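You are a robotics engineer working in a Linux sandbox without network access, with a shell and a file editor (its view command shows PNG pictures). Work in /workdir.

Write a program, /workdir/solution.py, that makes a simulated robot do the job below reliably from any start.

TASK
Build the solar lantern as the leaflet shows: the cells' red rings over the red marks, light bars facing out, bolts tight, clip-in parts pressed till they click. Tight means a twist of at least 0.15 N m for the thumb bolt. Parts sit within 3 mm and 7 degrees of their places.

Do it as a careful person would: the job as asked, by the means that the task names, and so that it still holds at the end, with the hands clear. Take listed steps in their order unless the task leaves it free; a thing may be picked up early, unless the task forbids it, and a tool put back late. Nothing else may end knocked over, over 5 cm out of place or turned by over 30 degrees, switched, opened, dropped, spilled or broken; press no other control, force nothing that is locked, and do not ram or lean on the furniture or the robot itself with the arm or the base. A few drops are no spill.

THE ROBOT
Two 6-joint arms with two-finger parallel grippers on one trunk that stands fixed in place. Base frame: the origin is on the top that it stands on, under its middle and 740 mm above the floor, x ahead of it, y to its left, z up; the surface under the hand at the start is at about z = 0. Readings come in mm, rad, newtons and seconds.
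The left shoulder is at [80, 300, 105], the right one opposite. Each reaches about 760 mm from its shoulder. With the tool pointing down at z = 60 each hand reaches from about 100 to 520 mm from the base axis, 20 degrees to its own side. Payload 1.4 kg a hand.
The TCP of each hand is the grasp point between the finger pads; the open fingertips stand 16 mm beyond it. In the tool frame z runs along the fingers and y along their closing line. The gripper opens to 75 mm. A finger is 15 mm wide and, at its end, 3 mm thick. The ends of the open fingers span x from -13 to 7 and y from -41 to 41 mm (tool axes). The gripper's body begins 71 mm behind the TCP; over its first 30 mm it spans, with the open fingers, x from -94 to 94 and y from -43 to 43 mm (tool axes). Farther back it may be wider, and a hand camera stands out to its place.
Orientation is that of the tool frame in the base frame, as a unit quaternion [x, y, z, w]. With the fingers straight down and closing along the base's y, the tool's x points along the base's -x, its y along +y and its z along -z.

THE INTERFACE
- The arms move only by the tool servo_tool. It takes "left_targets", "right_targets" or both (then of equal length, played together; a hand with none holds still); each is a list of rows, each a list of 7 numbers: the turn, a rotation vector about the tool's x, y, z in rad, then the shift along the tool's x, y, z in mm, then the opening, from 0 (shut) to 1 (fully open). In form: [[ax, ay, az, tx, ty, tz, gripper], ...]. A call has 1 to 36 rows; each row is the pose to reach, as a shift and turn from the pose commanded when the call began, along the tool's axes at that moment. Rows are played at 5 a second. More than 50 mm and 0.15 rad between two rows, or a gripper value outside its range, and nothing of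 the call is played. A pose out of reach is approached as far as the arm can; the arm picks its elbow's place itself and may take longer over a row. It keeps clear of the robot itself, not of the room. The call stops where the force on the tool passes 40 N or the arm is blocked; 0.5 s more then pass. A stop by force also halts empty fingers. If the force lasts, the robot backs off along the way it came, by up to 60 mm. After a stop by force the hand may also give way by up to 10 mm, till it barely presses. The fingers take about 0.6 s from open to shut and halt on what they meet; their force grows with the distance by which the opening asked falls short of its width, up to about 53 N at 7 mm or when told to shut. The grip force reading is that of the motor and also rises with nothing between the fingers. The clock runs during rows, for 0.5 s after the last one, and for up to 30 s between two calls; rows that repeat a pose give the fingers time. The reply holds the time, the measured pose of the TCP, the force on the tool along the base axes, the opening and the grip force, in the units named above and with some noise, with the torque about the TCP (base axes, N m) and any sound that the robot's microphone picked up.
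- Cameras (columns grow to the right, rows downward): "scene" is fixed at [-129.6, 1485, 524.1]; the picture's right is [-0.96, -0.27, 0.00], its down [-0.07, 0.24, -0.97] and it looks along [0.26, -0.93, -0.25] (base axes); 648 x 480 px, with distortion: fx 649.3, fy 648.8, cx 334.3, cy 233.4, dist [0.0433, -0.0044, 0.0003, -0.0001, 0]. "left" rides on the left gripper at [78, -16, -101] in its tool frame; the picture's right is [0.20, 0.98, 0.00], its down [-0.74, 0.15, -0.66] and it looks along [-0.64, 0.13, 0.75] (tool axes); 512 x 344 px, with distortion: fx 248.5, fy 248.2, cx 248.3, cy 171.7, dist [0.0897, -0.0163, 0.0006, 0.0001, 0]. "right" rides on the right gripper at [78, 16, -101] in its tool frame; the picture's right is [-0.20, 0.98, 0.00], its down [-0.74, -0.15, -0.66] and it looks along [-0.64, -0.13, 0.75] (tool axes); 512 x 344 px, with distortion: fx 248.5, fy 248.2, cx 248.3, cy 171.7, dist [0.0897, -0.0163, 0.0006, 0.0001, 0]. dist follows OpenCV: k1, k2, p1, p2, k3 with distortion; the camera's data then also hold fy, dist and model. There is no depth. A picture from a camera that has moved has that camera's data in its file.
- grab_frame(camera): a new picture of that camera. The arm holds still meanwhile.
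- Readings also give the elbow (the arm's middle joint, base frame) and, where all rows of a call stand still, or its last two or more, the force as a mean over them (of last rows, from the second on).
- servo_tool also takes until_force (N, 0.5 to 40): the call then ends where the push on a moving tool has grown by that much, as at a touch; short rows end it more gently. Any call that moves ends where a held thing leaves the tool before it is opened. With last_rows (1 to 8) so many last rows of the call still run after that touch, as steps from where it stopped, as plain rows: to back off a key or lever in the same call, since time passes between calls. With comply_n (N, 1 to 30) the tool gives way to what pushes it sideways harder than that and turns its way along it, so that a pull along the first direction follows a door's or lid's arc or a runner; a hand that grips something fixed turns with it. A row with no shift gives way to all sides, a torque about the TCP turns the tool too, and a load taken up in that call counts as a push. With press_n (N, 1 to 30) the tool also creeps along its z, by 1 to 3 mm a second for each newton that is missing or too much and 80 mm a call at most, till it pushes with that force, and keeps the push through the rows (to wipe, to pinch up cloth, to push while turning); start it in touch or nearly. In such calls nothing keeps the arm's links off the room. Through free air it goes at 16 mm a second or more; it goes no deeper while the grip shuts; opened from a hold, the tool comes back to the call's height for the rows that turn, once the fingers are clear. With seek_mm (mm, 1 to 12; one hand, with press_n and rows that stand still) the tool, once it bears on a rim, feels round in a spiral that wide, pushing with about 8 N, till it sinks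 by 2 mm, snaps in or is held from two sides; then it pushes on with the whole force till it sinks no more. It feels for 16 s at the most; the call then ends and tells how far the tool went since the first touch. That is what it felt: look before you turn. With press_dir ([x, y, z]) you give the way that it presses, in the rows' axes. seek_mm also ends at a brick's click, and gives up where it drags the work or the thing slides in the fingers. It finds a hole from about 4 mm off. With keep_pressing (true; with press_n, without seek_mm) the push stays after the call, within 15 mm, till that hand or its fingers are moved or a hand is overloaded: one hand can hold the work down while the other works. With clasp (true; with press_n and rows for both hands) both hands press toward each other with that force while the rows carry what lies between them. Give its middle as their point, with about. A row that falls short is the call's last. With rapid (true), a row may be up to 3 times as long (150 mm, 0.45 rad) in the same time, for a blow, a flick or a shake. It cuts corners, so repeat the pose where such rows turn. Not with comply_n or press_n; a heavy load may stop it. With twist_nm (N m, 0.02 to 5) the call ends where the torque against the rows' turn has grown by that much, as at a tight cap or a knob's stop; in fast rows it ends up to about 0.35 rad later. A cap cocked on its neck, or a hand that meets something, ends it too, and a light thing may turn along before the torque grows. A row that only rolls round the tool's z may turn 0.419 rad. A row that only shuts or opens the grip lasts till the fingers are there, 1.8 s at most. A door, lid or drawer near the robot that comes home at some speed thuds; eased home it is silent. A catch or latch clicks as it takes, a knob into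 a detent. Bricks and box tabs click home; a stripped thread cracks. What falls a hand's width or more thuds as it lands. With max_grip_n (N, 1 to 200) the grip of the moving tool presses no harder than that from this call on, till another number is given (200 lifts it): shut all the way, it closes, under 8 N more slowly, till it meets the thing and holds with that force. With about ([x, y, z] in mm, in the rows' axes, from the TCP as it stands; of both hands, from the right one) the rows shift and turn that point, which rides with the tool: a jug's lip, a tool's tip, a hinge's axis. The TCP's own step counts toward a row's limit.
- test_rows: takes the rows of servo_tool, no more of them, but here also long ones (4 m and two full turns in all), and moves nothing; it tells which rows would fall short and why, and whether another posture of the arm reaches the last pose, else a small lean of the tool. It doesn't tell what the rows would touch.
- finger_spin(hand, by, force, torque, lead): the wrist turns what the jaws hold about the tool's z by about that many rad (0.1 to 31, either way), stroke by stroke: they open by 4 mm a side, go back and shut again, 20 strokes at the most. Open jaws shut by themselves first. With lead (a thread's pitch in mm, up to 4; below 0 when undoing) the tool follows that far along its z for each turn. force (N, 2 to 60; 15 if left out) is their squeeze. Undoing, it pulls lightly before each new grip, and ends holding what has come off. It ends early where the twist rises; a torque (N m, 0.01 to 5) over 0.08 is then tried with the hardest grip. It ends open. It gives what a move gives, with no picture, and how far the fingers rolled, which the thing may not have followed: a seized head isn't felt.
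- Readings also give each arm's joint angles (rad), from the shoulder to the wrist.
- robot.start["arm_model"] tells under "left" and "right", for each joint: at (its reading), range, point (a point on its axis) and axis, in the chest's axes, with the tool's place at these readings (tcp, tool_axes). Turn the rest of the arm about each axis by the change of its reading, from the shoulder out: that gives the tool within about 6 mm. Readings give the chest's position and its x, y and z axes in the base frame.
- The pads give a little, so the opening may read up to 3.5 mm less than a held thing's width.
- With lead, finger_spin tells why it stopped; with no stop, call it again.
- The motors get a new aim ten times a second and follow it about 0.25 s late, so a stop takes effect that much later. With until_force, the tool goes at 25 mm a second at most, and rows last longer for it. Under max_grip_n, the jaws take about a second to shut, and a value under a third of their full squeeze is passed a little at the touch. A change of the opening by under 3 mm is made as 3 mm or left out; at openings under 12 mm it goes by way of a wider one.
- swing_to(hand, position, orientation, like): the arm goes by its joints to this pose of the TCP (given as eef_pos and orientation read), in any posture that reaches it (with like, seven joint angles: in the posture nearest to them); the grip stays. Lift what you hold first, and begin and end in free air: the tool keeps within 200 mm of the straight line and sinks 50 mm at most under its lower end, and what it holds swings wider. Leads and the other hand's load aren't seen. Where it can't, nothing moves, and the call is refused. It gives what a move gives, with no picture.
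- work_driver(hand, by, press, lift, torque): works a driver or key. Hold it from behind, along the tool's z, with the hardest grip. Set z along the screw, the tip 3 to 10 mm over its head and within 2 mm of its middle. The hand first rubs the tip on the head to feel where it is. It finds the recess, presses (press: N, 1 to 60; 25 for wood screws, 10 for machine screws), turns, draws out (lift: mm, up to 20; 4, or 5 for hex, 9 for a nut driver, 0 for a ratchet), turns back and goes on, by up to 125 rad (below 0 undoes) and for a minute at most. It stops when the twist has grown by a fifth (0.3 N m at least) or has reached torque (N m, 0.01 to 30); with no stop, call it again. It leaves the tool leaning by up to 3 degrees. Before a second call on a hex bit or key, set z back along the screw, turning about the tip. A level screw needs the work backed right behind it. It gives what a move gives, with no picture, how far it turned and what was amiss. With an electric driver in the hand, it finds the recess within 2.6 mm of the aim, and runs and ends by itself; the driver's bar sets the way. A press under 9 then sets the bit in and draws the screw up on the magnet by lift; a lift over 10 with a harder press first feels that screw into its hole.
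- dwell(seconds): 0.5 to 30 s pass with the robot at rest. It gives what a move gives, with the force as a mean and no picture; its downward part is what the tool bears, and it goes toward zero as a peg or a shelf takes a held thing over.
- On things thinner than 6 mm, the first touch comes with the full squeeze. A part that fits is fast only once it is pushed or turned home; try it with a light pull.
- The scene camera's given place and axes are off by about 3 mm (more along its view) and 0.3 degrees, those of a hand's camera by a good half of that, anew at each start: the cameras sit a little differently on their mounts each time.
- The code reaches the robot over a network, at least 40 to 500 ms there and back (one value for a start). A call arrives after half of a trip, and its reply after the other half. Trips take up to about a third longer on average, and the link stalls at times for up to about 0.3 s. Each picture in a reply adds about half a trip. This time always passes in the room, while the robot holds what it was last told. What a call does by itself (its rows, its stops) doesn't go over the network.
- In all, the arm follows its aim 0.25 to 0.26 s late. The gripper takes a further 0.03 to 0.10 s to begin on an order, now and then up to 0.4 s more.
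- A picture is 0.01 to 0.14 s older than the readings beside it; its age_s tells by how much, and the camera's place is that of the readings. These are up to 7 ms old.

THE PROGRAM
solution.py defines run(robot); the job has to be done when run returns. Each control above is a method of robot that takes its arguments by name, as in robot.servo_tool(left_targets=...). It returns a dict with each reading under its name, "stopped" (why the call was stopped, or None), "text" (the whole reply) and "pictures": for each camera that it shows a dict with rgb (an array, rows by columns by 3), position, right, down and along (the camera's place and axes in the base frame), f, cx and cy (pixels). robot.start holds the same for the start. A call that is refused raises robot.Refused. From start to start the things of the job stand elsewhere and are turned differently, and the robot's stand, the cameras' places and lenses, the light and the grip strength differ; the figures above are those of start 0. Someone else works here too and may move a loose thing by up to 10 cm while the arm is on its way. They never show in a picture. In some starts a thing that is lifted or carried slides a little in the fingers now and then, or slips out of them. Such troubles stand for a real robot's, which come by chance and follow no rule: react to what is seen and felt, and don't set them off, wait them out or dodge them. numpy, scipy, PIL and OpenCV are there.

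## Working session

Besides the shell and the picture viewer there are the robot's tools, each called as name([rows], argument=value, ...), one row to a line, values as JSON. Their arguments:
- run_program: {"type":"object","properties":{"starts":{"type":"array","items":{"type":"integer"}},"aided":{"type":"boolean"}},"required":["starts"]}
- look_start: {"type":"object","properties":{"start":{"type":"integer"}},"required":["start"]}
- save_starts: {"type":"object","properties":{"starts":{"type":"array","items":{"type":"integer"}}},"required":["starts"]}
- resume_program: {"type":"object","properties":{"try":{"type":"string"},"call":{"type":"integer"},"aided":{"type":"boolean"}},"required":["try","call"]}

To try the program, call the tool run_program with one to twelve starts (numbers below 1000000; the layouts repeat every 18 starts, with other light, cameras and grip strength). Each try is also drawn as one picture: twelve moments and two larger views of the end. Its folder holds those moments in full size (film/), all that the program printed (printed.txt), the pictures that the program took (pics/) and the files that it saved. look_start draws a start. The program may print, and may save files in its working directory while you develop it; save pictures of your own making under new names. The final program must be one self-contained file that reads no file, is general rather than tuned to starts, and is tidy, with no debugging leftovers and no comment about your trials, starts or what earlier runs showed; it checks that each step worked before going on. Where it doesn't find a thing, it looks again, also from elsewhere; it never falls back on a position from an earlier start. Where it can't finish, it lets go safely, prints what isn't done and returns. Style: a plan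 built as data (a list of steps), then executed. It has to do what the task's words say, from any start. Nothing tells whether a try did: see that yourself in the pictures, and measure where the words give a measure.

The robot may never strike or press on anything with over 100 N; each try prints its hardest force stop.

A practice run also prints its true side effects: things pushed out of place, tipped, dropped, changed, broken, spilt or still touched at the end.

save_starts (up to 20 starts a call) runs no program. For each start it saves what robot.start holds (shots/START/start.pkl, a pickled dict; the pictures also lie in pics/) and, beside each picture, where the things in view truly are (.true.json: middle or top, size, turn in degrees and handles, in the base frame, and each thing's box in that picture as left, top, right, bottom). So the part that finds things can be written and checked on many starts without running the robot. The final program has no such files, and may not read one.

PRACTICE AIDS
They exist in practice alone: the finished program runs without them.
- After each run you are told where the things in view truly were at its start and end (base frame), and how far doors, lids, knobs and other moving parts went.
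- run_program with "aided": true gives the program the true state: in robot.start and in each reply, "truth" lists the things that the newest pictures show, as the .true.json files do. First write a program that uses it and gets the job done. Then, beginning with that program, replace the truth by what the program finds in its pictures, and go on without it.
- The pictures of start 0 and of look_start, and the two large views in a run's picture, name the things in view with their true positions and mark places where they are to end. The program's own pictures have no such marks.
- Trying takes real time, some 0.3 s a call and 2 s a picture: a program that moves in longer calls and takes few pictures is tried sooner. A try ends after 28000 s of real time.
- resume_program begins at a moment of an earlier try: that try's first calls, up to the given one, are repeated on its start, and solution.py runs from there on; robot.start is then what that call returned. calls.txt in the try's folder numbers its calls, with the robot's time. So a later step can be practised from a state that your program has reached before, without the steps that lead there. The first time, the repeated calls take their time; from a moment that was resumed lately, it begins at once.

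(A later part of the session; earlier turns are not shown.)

```bash
cd /workdir; cat src/50_arm* src/55_eyes*
```

```text
# ---------------------------------------------------------------- driving an arm

FULL_OPENING = 75.0
DOWN = rot_y(180)
REAL_JOINTS = [0, 1, 3, 4, 5, 6]
STIFFNESS = np.array([80, 80, 80, 10, 10, 10]) * 1000.0  # N mm per rad
FRICTION_LAG = np.array([0.25, 0.55, 0.42, 0.35, 0.4, 0.3]) * DEG
WANDER = spread_of(0.7, 0.7, 0.7, 0.17, 0.17, 0.17)


class Setback(Exception):
    """Something went wrong that another try may put right."""


def camera_pose(data):
    left, _, right = np.linalg.svd(np.column_stack([data['right'], data['down'], data['along']]))
    return pose(left @ right, data['position'])


class Arm:
    """One arm. Its joints are springs with friction, so the aim is led past the place that is wanted."""

    def __init__(self, robot, belief, side):
        self.robot, self.side, self.sign = robot, side, -1 if side == 'left' else 1
        model = robot.start['arm_model'][side]
        self.base = shift(*model['point'][0][:2])
        self.joints = self.aim = np.array(model['at'])[REAL_JOINTS]
        sway = shift(*robot.start['chest position']) @ shift(z=-105)
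        self.mount = inv(sway @ self.read_pose(self.joints)) @ camera_pose(robot.start['pictures'][side])
        self.lens = Lens(robot.start['pictures'][side])
        self.stand = Frame(belief, None, self.base, spread_of(10, 10, 4, 0.4, 0.4, 0.01))
        self.linkage = Linkage(belief, self.stand, self.sign)
        self.hand = Frame(belief, self.linkage, np.eye(4), WANDER)
        self.camera = Frame(belief, self.hand, self.mount, spread_of(1.2, 1.2, 1.2, 0.2, 0.2, 0.2))
        self.linkage.set(self.joints)
        self.lag = np.array([FRICTION_LAG, -FRICTION_LAG])
        self.opening = self.width = self.held_width = FULL_OPENING
        self.adrift = True
        self.held = self.other = self.move = self.hold = None
        self.force = np.zeros(3)
        self.clicks = 0

    def read_pose(self, joints):
        """The tool's pose as the robot itself reckons it."""
        return self.base @ link_poses(self.sign, joints)[-1]

    def links_at(self, joints):
        return [self.stand.local @ link for link in link_poses(self.sign, joints + self.linkage.bend(joints))]

    def pose_at(self, joints):
        return self.links_at(joints)[-1] @ self.hand.local

    def link_balls(self, joints):
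        links = self.links_at(joints)
        return np.concatenate([carried(links[link], [ball]) for link, *ball in LINK_BALLS], -2)

    def balls(self, joints, opening):
        return np.concatenate([self.link_balls(joints), carried(self.pose_at(joints), hand_balls(self.sign, opening))], -2)

    def joints_for(self, tools):
        true = solve_joints(self.sign, inv(self.stand.local) @ tools @ inv(self.hand.local))
        return true - self.linkage.bend(true - self.linkage.errors[:6])

    def settle(self, joints=None):
        """Tells the belief where the arm is; the farther it went, the less is known of its local error."""
        joints = self.joints if joints is None else joints
        if joints is self.linkage.settled is self.linkage.joints:
            return
        share = np.exp(-0.5 * (norm(joints - self.linkage.settled) / 0.5) ** 2)
        self.hand.local = step_of(share * twist_of(self.hand.local))
        self.hand.fade(share)
        self.hand.loosen((1 - share ** 2) * WANDER)
        self.linkage.settled = joints
        self.linkage.set(joints)

    def take_reading(self, reply):
        joints = np.array(reply[self.side + '_joint angles'])[REAL_JOINTS]
        told = pose(Rotation.from_quat(reply[self.side + '_orientation']).as_matrix(), reply[self.side + '_eef_pos'])
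        weight = 1 / np.array([0.06, 0.06, 0.06, 0.0006, 0.0006, 0.0006])
        screws = joint_screws(self.sign, joints) * weight[:, None]
        miss = twist_of(inv(self.read_pose(joints)) @ told) * weight
        self.joints = joints + np.linalg.solve(screws.T @ screws + np.eye(6) / 0.0003 ** 2, screws.T @ miss)
        self.linkage.set(self.joints)
        self.width = reply[self.side + '_gripper_width']
        self.force = np.array(reply.get(self.side + '_mean force') or reply[self.side + '_contact_force'])

    def order(self, control, **arguments):
        """Makes a call that moves this arm."""
        reply = getattr(self.robot, control)(**arguments)
        for arm in (self, self.other):
            if arm.side + '_joint angles' in reply:
                arm.take_reading(reply)
        self.clicks += bool(re.search('heard.*(snap|click)', reply['text']))
        if reply['stopped'] or re.search('out of reach|short of|fell short', reply['text']):
            for arm in (self, self.other):
                arm.aim, arm.adrift = arm.joints, True
        if self.held and (self.width < self.held_width - 4 or 'left the tool' in reply['text']):
            part, self.held = self.held, None
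            part.lose()
            raise Setback(f'the {part.kind} slipped out of the fingers')
        return reply

    def play(self, aims, opening=None, **options):
        """Commands the joints through these aims, five a second. Tells whether all were played."""
        self.opening = self.opening if opening is None else float(np.clip(opening, 0, FULL_OPENING))
        rows, last = [], self.aim
        for aim in aims:
            step = twist_of(inv(self.read_pose(last)) @ self.read_pose(aim))
            count = 1 + int(max(norm(step[:3]) / 46, norm(step[3:]) / 0.14))
            rows += list(np.linspace(last, aim, count + 1)[1:])
            last = aim
        for first in range(0, len(rows), 36):
            part = np.array(rows[first:first + 36])
            steps = [twist_of(step) for step in inv(self.read_pose(self.aim)) @ self.read_pose(part)]
            targets = [[*step[3:].tolist(), *step[:3].tolist(), self.opening / FULL_OPENING] for step in steps]
            self.aim = aim = part[-1]
            self.order('servo_tool', **{self.side + '_targets': targets}, **options)
            if self.aim is not aim:
                return False
        return True

    def anchor(self):
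        """Makes the commanded pose known again, in free air."""
        tool = self.read_pose(self.joints)
        joints = self.joints
        try:
            self.order('swing_to', hand=self.side, position=tool[:3, 3].tolist(), like=np.insert(joints, 2, 0).tolist(),
                       orientation=Rotation.from_matrix(tool[:3, :3]).as_quat().tolist())
        except self.robot.Refused:
            return
        self.aim, self.adrift = joints, False

    def led(self, path):
        """The aims that make the joints follow a path in spite of their friction."""
        aims, place, aim = [], self.joints, self.aim
        for joints in path:
            moving = np.abs(joints - place) > 0.02 * DEG
            aim = np.where(moving, joints + np.where(joints > place, *self.lag), aim)
            place = np.where(moving, joints, place)
            aims.append(aim)
        return aims

    def follow(self, path, opening=None, free=True, **options):
        """Goes through these joint readings. In free air it learns how far the joints lag."""
        travel = path[-1] - ([self.joints] + list(path))[max(0, len(path) - 4)]
        aims = self.led(path)
        done = self.play(aims + aims[-1:], opening, **options)
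        if done and free and np.abs(self.aim - self.joints).max() > 1.6 * DEG:
            self.adrift = True
        elif done and free:
            rows = np.array([travel > 0.5 * DEG, travel < -0.5 * DEG])
            self.lag = self.lag + 0.5 * rows * np.clip(self.aim - self.joints - self.lag, -0.5 * DEG, 0.5 * DEG)
        return done

    def joint_line(self, corners, pace=34.0):
        """Rows along straight lines in joint space, about pace mm apart and shorter at the end."""
        path = []
        for start, end in zip(corners, corners[1:]):
            tools = self.read_pose(np.linspace(start, end, 9))
            steps = np.array([twist_of(inv(a) @ b) for a, b in zip(tools, tools[1:])])
            length = 8 * max(norm(steps[:, :3]).max(), 300 * norm(steps[:, 3:]).max())
            path += list(np.linspace(start, end, 2 + int(length / pace))[1:])
        return eased(corners[0], path)

    def straight_line(self, start, end, pace):
        """Rows along a straight line between two tool poses."""
        step = twist_of(inv(start) @ end)
        count = 1 + int(max(norm(step[:3]), 300 * norm(step[3:])) / pace)
        return list(self.joints_for(np.array([blend(start, end, (k + 1) / count) for k in range(count)])))

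    def slide_to(self, tool, pace=15.0, **more):
        path = [joints for joints in self.straight_line(self.hand.pose(), tool, pace) if joint_room(joints) > -0.025]
        return bool(path) and self.follow(eased(self.joints, path), **more)

    def home_on(self, tool, within=0.7, tries=3):
        """Creeps up to a pose in free air."""
        for _ in range(tries):
            miss = self.joints_for(tool) - self.joints
            if not norm(self.hand.pose()[:3, 3] - tool[:3, 3]) > within or not np.isfinite(miss).all():
                break
            against = miss * (self.aim - self.joints) < 0
            across = np.where(miss > 0, *self.lag) * 0.8 - (self.aim - self.joints)
            step = miss + across * against * (np.abs(miss) > 0.06 * DEG)
            self.play([self.aim + 0.6 * step, self.aim + step])

    def give(self, joints, force, point):
        """How far the joints' springs must be wound up to push with a force at a point in the tool's frame."""
        push = force @ self.pose_at(joints)[:3, :3]
        return joint_screws(self.sign, joints).T @ np.r_[push, np.cross(point, push)] / STIFFNESS

    def grip(self, opening, force=200):
        self.play([self.aim] * 4, opening, max_grip_n=force)


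def eased(start, path):
    before = ([start] + path)[-2]
    return path[:-1] + [before + share * (path[-1] - before) for share in (0.7, 1.0)]
# ---------------------------------------------------------------- seeing

BENCH_AREA = np.array([(40, -520), (660, 760)])
RESTING = (0.1, 0.15, 0.15)  # doubt about the height and the two tilts of a thing that lies on the bench


def level_doubt(place, across, height, tilt, heading):
    """A covariance in a thing's own axes from deviations along and about the bench's axes."""
    back = adjoint(pose(place[:3, :3].T))
    return back @ spread_of(across, across, height, tilt, tilt, heading) @ back.T


class Thing(Frame):
    def __init__(self, belief, kind):
        super().__init__(belief, None, np.eye(4), np.zeros((6, 6)))
        self.kind, self.shape, self.looks = kind, SHAPES[kind], LOOKS[kind]
        self.known = self.built = False
        self.last_seen = None
        self.homes = []
        self.lead = 0.0  # how much the pictures favour this way round over the other

    def middle(self):
        return apply(self.pose(), self.shape.middle)

    def lay(self, place, across, heading):
        self.put(None, place, level_doubt(place, across, 0.1, 0.12, heading))
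        self.known = True

    def lose(self):
        self.put(None, self.pose(), np.zeros((6, 6)))
        self.known = self.built = False
        self.last_seen, self.lead = self.middle(), 0.0


def hand_shapes(tool, width):
    return [(FINGERS[0], tool @ shift(y=-width / 2)), (FINGERS[1], tool @ shift(y=width / 2)), (RAIL, tool)]


class View:
    """A hand camera's picture, with the state of the arms."""

    def __init__(self, arm, data):
        self.arm, self.picture, self.width = arm, Picture(data), arm.width
        self.other_arm = arm.other.balls(arm.other.joints, arm.other.width)
        self.other_hand = hand_shapes(arm.other.hand.pose(), arm.other.width)
        self.joints = solve_joints(arm.sign, inv(arm.base) @ camera_pose(data) @ inv(arm.mount))
        if not norm(self.joints - arm.joints) < 0.05:
            self.joints = arm.joints
        for shape, place in hand_shapes(np.eye(4), self.width):
            self.picture.hidden |= self.picture.silhouette(shape, inv(arm.camera.local) @ place, 2)

    def camera(self):
        self.arm.settle(self.joints)
        return self.arm.camera.pose()

    def scene(self, thing, things):
        """What the camera has before it, with the given thing first."""
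        others = [(other.shape, other.pose()) for other in things if other.known and other is not thing]
        return [(thing.shape, thing.pose())] + others + hand_shapes(self.arm.hand.pose(), self.width) + self.other_hand

    def share_in_sight(self, shape, place):
        ahead = apply(inv(self.camera()) @ place, shape.skin)
        pixels = self.picture.project(ahead)
        clear = self.picture.shows(pixels, 4) & ~self.picture.at(self.picture.hidden, pixels)
        return (clear & (ahead[:, 2] > 0.5 * norm(ahead))).mean()


class Eyes:
    def __init__(self, belief, things):
        self.belief, self.things = belief, things
        self.dice = np.random.default_rng(1)

    def fit(self, view, thing, doubt=None):
        """Fits a thing near its believed place. Gives the fit and a score from 0 to 1; None if it is out of sight."""
        camera = view.camera()
        scene = view.scene(thing, self.things)
        doubt = self.belief.doubt(thing, view.arm.camera) if doubt is None else doubt
        outline = Outline(view.picture, camera, scene, 3.0)
        if len(outline) < 10:
            return None, None
        twist, _ = rough_fit(outline, inv(camera) @ thing.pose(), doubt + self.slack(thing, camera, 1.5), self.dice)
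        loose = 9 * doubt + self.slack(thing, camera, 8)
        fit = fine_fit(view.picture, camera, scene, thing.pose() @ step_of(twist), loose)
        if fit is None:
            return None, None
        scene[0] = thing.shape, fit.place
        shades = (1,) if thing.parent is None else (1, 0.7, 0.45)
        return fit, np.sqrt(fit.edges * likeness(view.picture, camera, scene, shades))

    @staticmethod
    def slack(thing, camera, scale=1.0):
        """The least doubt that one picture leaves about a thing."""
        toward = apply(inv(thing.pose()), camera[:3, 3]) - thing.shape.middle
        span, along = norm(toward), unit(toward)
        floor = spread_of(*[0.0006 * span] * 3, *[0.1 + 0.03 * span / thing.shape.reach] * 3)
        floor[:3, :3] += np.outer(along, along) * (span * (0.002 + 0.0003 * span / thing.shape.reach)) ** 2
        centre = adjoint(shift(*thing.shape.middle))
        return scale ** 2 * centre @ floor @ centre.T

    def accept(self, view, thing, fit, shaken=None):
        """Believes in a fit. If it comes as a surprise, the thing has moved, and its doubt first grows by shaken."""
        camera = view.camera()
        slack = self.slack(thing, camera, 3 if thing.parent is view.arm.hand else 1)
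        information = fit.information @ np.linalg.inv(np.eye(6) + slack @ fit.information)
        miss = twist_of(inv(thing.pose()) @ fit.place)
        surprise = miss @ np.linalg.solve(np.eye(6) + information @ self.belief.doubt(thing, view.arm.camera), information @ miss)
        if shaken is not None and surprise > 30:
            thing.loosen(shaken)
        self.belief.learn(thing, view.arm.camera, inv(camera) @ fit.place, information)

    def observe(self, view, thing, least=0.5, shaken=None):
        """Takes in what a picture shows of a thing. Gives the score, or None if the thing is out of sight."""
        if view.share_in_sight(thing.shape, thing.pose()) < 0.15:
            return None
        fit, score = self.fit(view, thing)
        if shaken is not None and fit and score < 0.6:
            other_fit, other_score = self.fit(view, thing, self.belief.doubt(thing, view.arm.camera) + shaken)
            if other_fit and other_score > score + 0.08:
                fit, score = other_fit, other_score
        if fit and score >= least:
            self.accept(view, thing, fit, shaken)
        return score

    def seeds(self, view, thing, height):
        """Patches of a thing's telling colour that no known thing explains: (merit, view, point)."""
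        picture, camera, looks = view.picture, view.camera(), thing.looks
        mask = picture.painted(looks.paint) & ~picture.hidden
        for other in self.things:
            if other.known and other is not thing:
                mask &= ~self.covered(view, other)
        mask = cv2.morphologyEx(mask.astype(np.uint8), cv2.MORPH_CLOSE, np.ones((3, 3)))
        _, _, stats, centres = cv2.connectedComponentsWithStats(cv2.morphologyEx(mask, cv2.MORPH_OPEN, np.ones((2, 2))))
        if len(centres) < 2:
            return []
        ahead = picture.rays(centres[1:])
        rays = ahead @ camera[:3, :3].T
        span = (camera[2, 3] - height) / np.maximum(-rays[:, 2], 0.01)
        points = camera[:3, 3] + rays * span[:, None]
        areas = stats[1:, cv2.CC_STAT_AREA] * (span / picture.focal[0]) ** 2 * ahead[:, 2] ** 3
        misfit = np.abs(np.log(areas / looks.area))
        valid = (misfit < 1.3) & (span < 620) & ((points[:, :2] > BENCH_AREA[0]) & (points[:, :2] < BENCH_AREA[1])).all(1)
        seeds, own, bench = [], picture.painted(looks.paint), picture.painted('table')
        for k in np.flatnonzero(valid):
            left, top, width, depth = stats[k + 1, :4] + (-5, -5, 10, 10)
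            around = np.s_[max(top, 0):top + depth, max(left, 0):left + width]
            on_bench = bench[around].sum() / max(1, (~own[around]).sum())
            seeds.append((2 * on_bench - misfit[k] - span[k] / 300, view, points[k]))
        return seeds

    @staticmethod
    def covered(view, thing):
        mask = view.picture.silhouette(thing.shape, inv(view.camera()) @ thing.pose(), 2)
        return mask & ~view.picture.painted('yellow') if thing.kind == 'handle' else mask

    def guess(self, view, thing, rest, point):
        """Tries a thing in every heading with its telling colour at a point. Gives the best (score, fit)."""
        camera, looks = view.camera(), thing.looks
        upright = rest[2, 2] ** 2 > 0.9
        circle = 360 if not upright else 360 // looks.turns if looks.turns else 1
        trials = []
        for heading in range(0, circle, 30):
            place = rot_z(heading) @ rest
            place[:2, 3] = point[:2] - apply(place, looks.spot)[:2]
            thing.lay(place, 100, 12 if circle > 1 else 0.1)
            doubt = self.belief.doubt(thing, view.arm.camera)
            ray = unit(apply(inv(place), camera[:3, 3]) - looks.spot)
            bearing = (np.eye(3) - np.outer(ray, ray)) @ adjoint(inv(shift(*looks.spot)))[:3]
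            noise = np.eye(3) * (2 + 0.15 * thing.shape.reach) ** 2
            doubt -= doubt @ bearing.T @ np.linalg.solve(bearing @ doubt @ bearing.T + noise, bearing @ doubt)
            outline = Outline(view.picture, camera, view.scene(thing, ()), 4.0)
            if len(outline) >= 8:
                twist, merit = rough_fit(outline, inv(camera) @ place, doubt, self.dice)
                trials.append((merit, place, twist, doubt))
        best = 0.0, None, None
        for _, place, twist, doubt in sorted(trials, key=lambda trial: -trial[0])[:3]:
            thing.local = place @ step_of(twist)
            fit, score = self.fit(view, thing, 0.06 * doubt)
            if fit and score > best[0] and view.share_in_sight(thing.shape, fit.place) > 0.55:
                best = score, fit, place
        thing.known = False
        return best

    def adopt(self, views, view, thing, fit, place):
        """Believes in a fit, and gives the mean score of the thing over the pictures that show it."""
        swing = yaw_of(fit.place @ inv(place))
        guess = rot_z(swing) @ place
        guess[:2, 3] = fit.place[:2, 3]
        thing.lay(guess, 60, 20)
        self.accept(view, thing, fit)
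        scores = []
        for other in views:
            span = norm(other.camera()[:3, 3] - thing.middle())
            if other is not view and span < 520 and other.share_in_sight(thing.shape, thing.pose()) > 0.6:
                scores.append(self.observe(other, thing))
        return [score for score in scores if score is not None]

    def find(self, views, thing, rests):
        """Looks for a thing in the pictures, lying on the bench in one of the given ways."""
        thing.known = False
        rests = [shift(z=thing.shape.floor(rest)) @ rest for rest in rests]
        seeds = [(*seed, rest) for rest in rests for view in views
                 for seed in self.seeds(view, thing, apply(rest, thing.looks.spot)[2])]
        best, before, tried = (0.58, None), self.belief.save(), []
        for _, view, point, rest in sorted(seeds, key=lambda seed: -seed[0]):
            if sum(norm(point - other) < 25 for other, way in tried if way is rest) >= 2:
                continue
            tried.append((point, rest))
            score, fit, place = self.guess(view, thing, rest, point)
            scores = [score] + (self.adopt(views, view, thing, fit, place) if score > 0.58 else [])
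            merit = (sum(scores) + 0.3) / (len(scores) + 0.6)
            if merit > best[0]:
                best = merit, self.belief.save()
            self.belief.restore(before)
            if merit > 0.7 or len(tried) >= 14 * len(rests):
                break
        if best[1]:
            self.belief.restore(best[1])
        return thing.known

    def prefer(self, views, thing, options):
        """Picks the (shape, turn) that the pictures show among look-alikes. Gives its number and its lead."""
        errors = np.zeros(len(options))
        for view in self.best_views(views, thing, 3):
            fit, score = self.fit(view, thing)
            if not fit or score < 0.4:
                continue
            picture, camera, others = view.picture, view.camera(), view.scene(thing, self.things)[1:]
            pixels = pixels_around(picture, thing.shape, inv(camera) @ fit.place, 5000)
            tints = np.array([tint(expected_colours(picture, camera, [(shape, fit.place @ way)] + others, pixels)[0])
                              for shape, way in options])
            telling = norm(tints - tints.mean(0)).max(0) > 0.07
            misses = norm(tints - picture.at(picture.tints, pixels))[:, telling]
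            errors += np.minimum(misses, 0.8).sum(1) / (telling.sum() + 10)
        order = np.argsort(errors)
        return order[0], errors[order[1]] - errors[order[0]]

    @staticmethod
    def best_views(views, thing, count):
        shares = [(view.share_in_sight(thing.shape, thing.pose()), view) for view in views]
        shares = [(norm(view.camera()[:3, 3] - thing.middle()) / share, view) for share, view in shares if share > 0.5]
        return [view for span, view in sorted(shares, key=lambda pair: pair[0])[:count] if span < 600]
```

```bash
cd /workdir; cat src/70_bench* src/75_hands* src/78_sites*
```

```text
# ---------------------------------------------------------------- looking about and getting about

SURVEY = {  # swivel, radius and roll of each hand for the first look at the bench
    'left': [(45, 230, -50), (15, 290, 0), (30, 290, 50), (15, 230, 50), (-30, 170, -50), (-60, 230, 50), (-45, 290, 100)],
    'right': [(-30, 170, -50), (0, 230, -100), (15, 170, -50), (45, 290, -100), (15, 290, 0), (30, 230, 50), (-15, 170, 100)],
}
LOOSE_KINDS = ('deck', 'foot', 'roof', 'tray', 'pillar rack', 'bar rack', 'handle', 'disc', 'globe', 'core', 'stopper', 'knob')
IN_SEAT = spread_of(0.5, 0.5, 0.4, 0.7, 0.7, 1)
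HALF_TURN = rot_z(180)


class Trouble(Exception):
    """The job cannot go on."""


class Bench:
    """The robot with all that it knows of the bench."""

    def __init__(self, robot):
        self.robot, self.belief, self.clutter = robot, Belief(), Clutter()
        left, right = self.arms = [Arm(robot, self.belief, side) for side in SURVEY]
        left.other, right.other = right, left
        self.things = [Thing(self.belief, kind) for kind in LOOSE_KINDS]
        for holder in [self.one(kind) for kind in SEATS]:
            for kind, seat in SEATS[holder.kind]:
                self.things.append(Thing(self.belief, kind))
                self.things[-1].put(holder, seat, IN_SEAT)
                self.things[-1].homes = [(holder, seat)]
        for kind, seat in SPARE_SEATS.items():
            self.one(kind).homes = [(self.one('tray'), seat)]
        self.eyes = Eyes(self.belief, self.things)
        self.hazards, self.marks = [], []

    def one(self, kind):
        return next(thing for thing in self.things if thing.kind == kind)

    def family(self, thing):
        """A thing and all that it carries."""
        return [thing] + [each for other in self.things if other.parent is thing for each in self.family(other)]

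    def lose(self, thing):
        for each in self.family(thing):
            each.known = False
        thing.lose()

    def room(self, *without):
        room = Room(self.clutter, [(thing.shape, thing.pose()) for thing in self.things
                                   if thing.known and thing not in without])
        room.hazards = self.hazards
        return room

    def load(self, arm):
        return arm.held and np.vstack([skin_balls(thing.shape, inv(arm.hand.pose()) @ thing.pose())
                                       for thing in self.family(arm.held)])

    def rest_posture(self, arm):
        return posture(arm, -25 * arm.sign, 210, 200, 20, 0)

    def go(self, arm, joints, opening):
        """Takes an arm to some joint readings round all that is known. None tells that there is no way."""
        room = self.room(*self.family(arm.held) if arm.held else ())
        route = find_route(room, arm, joints, arm.width if arm.held else max(opening, arm.opening), self.load(arm))
        if route is None:
            return None
        if arm.adrift:
            arm.anchor()
        return arm.follow(arm.joint_line(route), opening) and norm((arm.joints - joints) * SWEEP) < 15

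    def park(self, arm):
        rest = self.rest_posture(arm)
        return norm(arm.joints - rest) > 0.1 and self.go(arm, rest, arm.opening) is not None

    def travel(self, arm, joints, opening=None):
        """Like go, but a free hand that is in the way makes room. Tells whether the arm got there."""
        for _ in range(3):
            arrived = self.go(arm, joints, arm.opening if opening is None else opening)
            if arrived:
                return True
            if (arm.other.held or not self.park(arm.other)) and arrived is None:
                break
        return False

    def snap(self, arm):
        reply = self.robot.grab_frame(camera=arm.side)
        for each in self.arms:
            each.settle()
        return View(arm, reply['pictures'][arm.side])

    def view_of(self, arm, points, **wishes):
        """Takes a free hand's camera to where it sees some points. Gives the picture, or None."""
        for joints in itertools.islice(viewpoints(self.room(), arm, points, **wishes), 4):
            if self.travel(arm, joints, 0):
                return self.snap(arm)
        return None

    def look_over(self):
        """Pictures of the whole bench, before anything is known of it."""
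        views = []
        for arm in self.arms:
            arm.anchor()
            arm.follow(arm.joint_line([arm.joints, posture(arm, arm.sign * arm.joints[0] / DEG, 240, 200, 15, 0)]), 0)
        for arm in self.arms:
            for swivel, radius, roll in SURVEY[arm.side]:
                arm.follow(arm.joint_line([arm.joints, posture(arm, swivel, radius, 200, 15, roll)]))
                views.append(self.snap(arm))
            arm.follow(arm.joint_line([arm.joints, self.rest_posture(arm)]))
        return views

    def survey(self):
        views = self.look_over()
        for kind in LOOSE_KINDS:
            self.find(views, self.one(kind), LOOKS[kind].rests[:1])
        for view in views:
            self.clutter.note(view, self.things)
        for thing in self.things:
            if thing.known:
                self.read_details(views, thing)
        return views

    def looks_of(self, thing):
        """A lantern shows its topmost plate, and a holder that has been half emptied shows its own grey."""
        family = self.family(thing)
        plates = [each for each in family[1:] if each.looks.paint == 'green']
        if plates:
            spot = apply(inv(thing.pose()) @ plates[-1].pose(), plates[-1].looks.spot)
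            return thing.looks._replace(paint='green', spot=spot, area=5000)
        if len(family) <= len(SEATS.get(thing.kind, ())):
            return thing.looks._replace(paint='grey', spot=thing.shape.high * EZ, area=3.5 * thing.shape.high[:2].prod())
        return thing.looks

    def find(self, views, thing, rests):
        """Looks in some pictures for a thing, with all that it carries."""
        for holder, seat in thing.homes:
            if holder.known:
                before = self.belief.save()
                thing.put(holder, seat, IN_SEAT)
                thing.known = True
                scores = [self.eyes.observe(view, thing) or 0 for view in self.eyes.best_views(views, thing, 3)]
                if scores and np.mean(scores) > 0.5:
                    return True
                self.belief.restore(before)
        family, own = self.family(thing), (thing.shape, thing.looks)
        thing.looks = self.looks_of(thing)
        thing.shape = Shape(*[solid.moved(inv(thing.pose()) @ each.pose()) for each in family for solid in each.shape.solids])
        for each in family:
            each.known = False
        found = self.eyes.find(views, thing, rests)
        thing.shape, thing.looks = own
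        for each in family:
            each.known = found
        return found

    def search_views(self, near):
        """Pictures of ever wider rings round a place, then of the whole bench, patch by patch."""
        patches = [(near, radius, span) for radius, span in ((60, 220), (110, 260), (130, 300))] if near is not None else []
        patches += [((x, y), 110, 300) for y in (130, -100, 360, -330, 590) for x in (150, 400)]
        eyes = []
        for middle, radius, span in patches:
            points = np.array([(middle[0] + r * np.cos(a), middle[1] + r * np.sin(a), 12)
                               for r in (radius / 2, radius) for a in np.arange(8) * np.pi / 4])
            free = [arm for arm in self.arms if not arm.held]
            for arm in sorted(free, key=lambda arm: norm(arm.base[:2, 3] - middle[:2])):
                view = self.view_of(arm, points, span=span, pitch=58, unlike=eyes[-2:])
                if view:
                    eyes.append(view.camera()[:3, 3])
                    yield view
                    break

    def locate(self, thing):
        """Looks for a thing from one place after another, and keeps off the places where it may stand."""
        if thing.last_seen is not None:
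            height = max((each.pose()[2, 3] - thing.pose()[2, 3] + each.shape.high[2]) for each in self.family(thing))
            self.hazards = [(Shape(rod('dark', 200 + 2 * thing.shape.reach, 0, height)), shift(*thing.last_seen[:2]))]
        views = []
        for view in self.search_views(thing.last_seen):
            views.append(view)
            if self.find(views[-3:], thing, thing.looks.rests):
                self.read_details(views, thing)
                for each in self.family(thing):
                    self.clutter.excuse(each)
                break
        self.hazards = []
        return thing.known

    def read_details(self, views, thing):
        """Settles which way round a thing lies, and where the foot has its red marks. Tells whether it was mistaken."""
        if thing.kind in ('deck', 'cell', 'bar'):
            turned, lead = self.eyes.prefer(views, thing, [(thing.shape, UPRIGHT), (thing.shape, HALF_TURN)])
            thing.lead += -lead if turned else lead
            if thing.lead < -0.02:
                thing.turn_about(HALF_TURN)
                thing.lead *= -1
                return True
        if thing.kind == 'foot' and len(self.family(thing)) == 1:
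            self.marks = []
            for y in CELL_YS:
                places = [(CELL_X + way * MARK_OFFSET, y) for way in (1, -1)]
                self.marks.append(places[self.eyes.prefer(views, thing, [(foot_shape([xy]), UPRIGHT) for xy in places])[0]])
            thing.shape = foot_shape(self.marks)
        return False
# ---------------------------------------------------------------- taking and placing

SQUEEZE = {'globe': 20}
CREEP, SLIDE = spread_of(0.2, 0.05, 0.2, 0.1, 0.3, 0.1), spread_of(4, 0.2, 4, 0.5, 8, 0.5)
IN_GRIP = np.diag(1 / np.array([np.inf, 0.3, np.inf, 1 * DEG, np.inf, 1 * DEG]) ** 2)


class Hands(Bench):
    def root_of(self, thing):
        return self.root_of(thing.parent) if isinstance(thing.parent, Thing) else thing

    def lift_of(self, part):
        """How far a part has to rise to be well clear of what it sits in."""
        own = self.family(part)
        around = Room(None, [(each.shape, each.pose()) for each in self.family(self.root_of(part)) if each not in own])
        heights = np.arange(0, 150, 3.0)
        gaps = around.gaps(carried(raised(part.pose(), heights), skin_balls(part.shape, UPRIGHT)))
        return 22 + heights[gaps < 2].max(initial=0)

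    def pick_of(self, part):
        return Pick(self.room(*self.family(part)), part.kind, part.pose(), self.lift_of(part))

    def check_on(self, view, part):
        """Makes sure by a picture that a loose part is where it was."""
        root = self.root_of(part)
        root.loosen(level_doubt(root.pose(), 0.5, 0.05, 0.05, 0.5))
        below = own = self.see_lying(view, root)
        if root is not part:
            own = self.eyes.observe(view, part, 0.4, 4 * IN_SEAT)
        if (own or 0) < (0.3 if root is not part and (below or 0) > 0.5 else 0.42):
            self.lose(root if (below or 1) < 0.35 else part)
            raise Setback(f'the {part.kind} is not where it was')
        if part.kind != 'foot' and self.read_details([view], part):
            raise Setback(f'the {part.kind} lies the other way round')

    def take(self, part, move):
        """Grips a part and lifts it."""
        arm, pick = move.arm, move.pick
        grasp = inv(part.pose()) @ pick.tool
        if not self.travel(arm, arm.joints_for(backed(pick.tool, move.back)), pick.opening):
            raise Setback(f'no way to the {part.kind}')
        self.check_on(self.snap(arm), part)
        tool = part.pose() @ grasp
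        arm.slide_to(backed(tool, move.back - 6))
        arm.slide_to(backed(tool, 5), 10)
        if norm(twist_of(inv(backed(tool, 5)) @ arm.hand.pose())[:3]) > 5:
            arm.slide_to(backed(tool, move.back), 10)
            raise Setback(f'something is in the way to the {part.kind}')
        arm.home_on(backed(tool, 5), 1.0, 2)
        arm.slide_to(tool, 3, free=False)
        arm.home_on(tool, 1.4, 1)
        lift = self.lift_of(part)
        arm.settle()
        arm.grip(0, SQUEEZE.get(part.kind, 200))
        if not -min(4.5, 0.7 * move.width) < arm.width - move.width < 2:
            arm.grip(pick.opening)
            arm.slide_to(backed(tool, move.back), 10)
            self.lose(part)
            raise Setback(f'the fingers missed the {part.kind}')
        part.hang_on(arm.hand)
        self.align(part, arm, move.hold, grasp)
        arm.held, arm.held_width, arm.move, arm.hold = part, arm.width, move, inv(part.local)
        arm.slide_to(raised(arm.hand.pose(), lift), 10)
        self.see_held(self.snap(arm), part)

    def align(self, part, arm, hold, grasp):
        """The fingers centre a part and turn its faces their way."""
        wanted = min((inv(twin @ hold) for twin in twins_of(part.kind)),
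                     key=lambda local: norm(turn_of(local[:3, :3].T @ inv(grasp)[:3, :3])))
        to_part = adjoint(inv(part.local))
        part.loosen(to_part @ spread_of(0.8, 4, 0.8, 8, 1.5, 5) @ to_part.T)
        to_tool = adjoint(wanted)
        self.belief.learn(part, arm.hand, wanted, to_tool.T @ IN_GRIP @ to_tool)

    def plan_held(self, arm, place):
        """The best way to put a held part down with the grip as it is now."""
        arm.hold = inv(arm.held.local)
        grip = Grasps(*[np.array([value]) for value in (arm.hold, EZ, arm.move.width, arm.move.back, 0.0)])
        return plan_move([arm], grip, None, place)

    def see_held(self, view, part):
        """Follows a held part, which may have slid between the fingers."""
        to_part = adjoint(inv(part.local))
        part.loosen(to_part @ CREEP @ to_part.T)
        return self.eyes.observe(view, part, 0.38, to_part @ SLIDE @ to_part.T)

    def see_lying(self, view, thing):
        """Follows a thing on the bench, which may have been nudged."""
        return self.eyes.observe(view, thing, 0.42, level_doubt(thing.pose(), 5, 0.05, 0.05, 4))

    @staticmethod
    def push(arm, force, point, rows=6):
        """Winds the arm up to press down with a force at a point in the tool's frame, then lets off."""
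        start, wound = arm.aim, arm.give(arm.joints, -force * EZ, point)
        arm.play([start + wound * share for share in (*np.linspace(0, 1, rows + 1)[1:], 1, 1)])
        arm.play([arm.aim + (arm.joints - arm.aim) * share for share in (0.4, 0.7, 0.85)])

    @staticmethod
    def let_go(arm, opening, back):
        arm.held = None
        arm.play([arm.aim + (arm.joints - arm.aim) * 0.7])
        arm.grip(opening)
        arm.slide_to(backed(arm.hand.pose(), back), 10)

    def poke(self, point, force):
        """Presses down on a point with the shut fingers' ends."""
        cost, arm, tool, tip = min((plan_poke(self.room(), arm, point) for arm in self.arms), key=lambda plan: plan[0])
        if cost == np.inf or not self.travel(arm, arm.joints_for(raised(tool, 14)), 0):
            return
        arm.slide_to(raised(tool, 4), 4)
        arm.home_on(raised(tool, 4), 0.7)
        arm.slide_to(raised(tool, -6), 2, free=False)
        self.push(arm, force, tip)
        arm.slide_to(raised(arm.hand.pose(), 16), 8)

    def clicks(self):
        return sum(arm.clicks for arm in self.arms)
# ---------------------------------------------------------------- choosing places on the bench

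REGRASP = 12.0
SPARE_PLACES = [(x, y) for x in range(180, 461, 56) for y in range(-330, 451, 60)]
LAYS = {'stopper': [UPRIGHT, rot_y(5), rot_y(9)]}  # how a part is let go on the bench, if not as it usually lies


def lying(shape, way):
    """A shape's pose when it is turned in some way and touches the bench."""
    return shift(z=shape.floor(way)) @ way


def settled(shape, place):
    """The pose that a shape comes to when it is let go on the bench with a small tilt."""
    up = place[2, :3]
    face = np.eye(3)[np.argmax(np.abs(up))] * np.sign(up[np.argmax(np.abs(up))])
    out = place @ pose(turn(unit(np.cross(face, up)) * np.arccos(min(1.0, face @ up))))
    out[2, 3] = shape.floor(out)
    return out


def free_spots(room, shape, rest, places, headings, clear=14):
    """Poses on the bare bench at which a shape has room, and a cost for what stands near them."""
    spots = np.array([shift(x, y) @ rot_z(heading) for x, y in places for heading in headings])
    skin = spread_over(apply(rest, shape.skin), 80)
    skin[:, 2] = 0
    bare = room.clutter.is_bare(carried(spots, np.c_[skin, skin[:, 2]])[..., :3].reshape(-1, 3)).reshape(len(spots), -1)
    gaps = room.gaps(carried(spots, np.c_[skin + 22 * EZ, np.full(len(skin), 8)]), floor=False)
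    low = room.gaps(carried(spots, np.c_[skin + 6 * EZ, np.zeros(len(skin))]), floor=False)
    rows = (low > clear) & (gaps > clear - 8) & (bare.mean(1) > 0.3)
    funnel = [(*apply(rest, shape.middle)[:2], z, radius) for z, radius in ((45, 70), (100, 100), (160, 130))]
    crowding = sum(np.maximum(10 - room.gaps(carried(spots[rows], [ball]), floor=False), 0) for ball in funnel)
    return spots[rows], crowding / 25 + (FAR - low[rows]) / 4


def table_grasps(arm, kind, grasps, rest):
    """The grasps' costs with the part lying free on the bench."""
    tools = rest @ twins_of(kind)[::1 if LOOKS[kind].turns else 6] @ grasps.tool[:, None]
    gaps = Room(None, []).gaps(carried(tools, hand_balls(arm.sign, grasps.width[:, None] + 10)))
    return gap_costs(gaps, 0.8).min(1)
```

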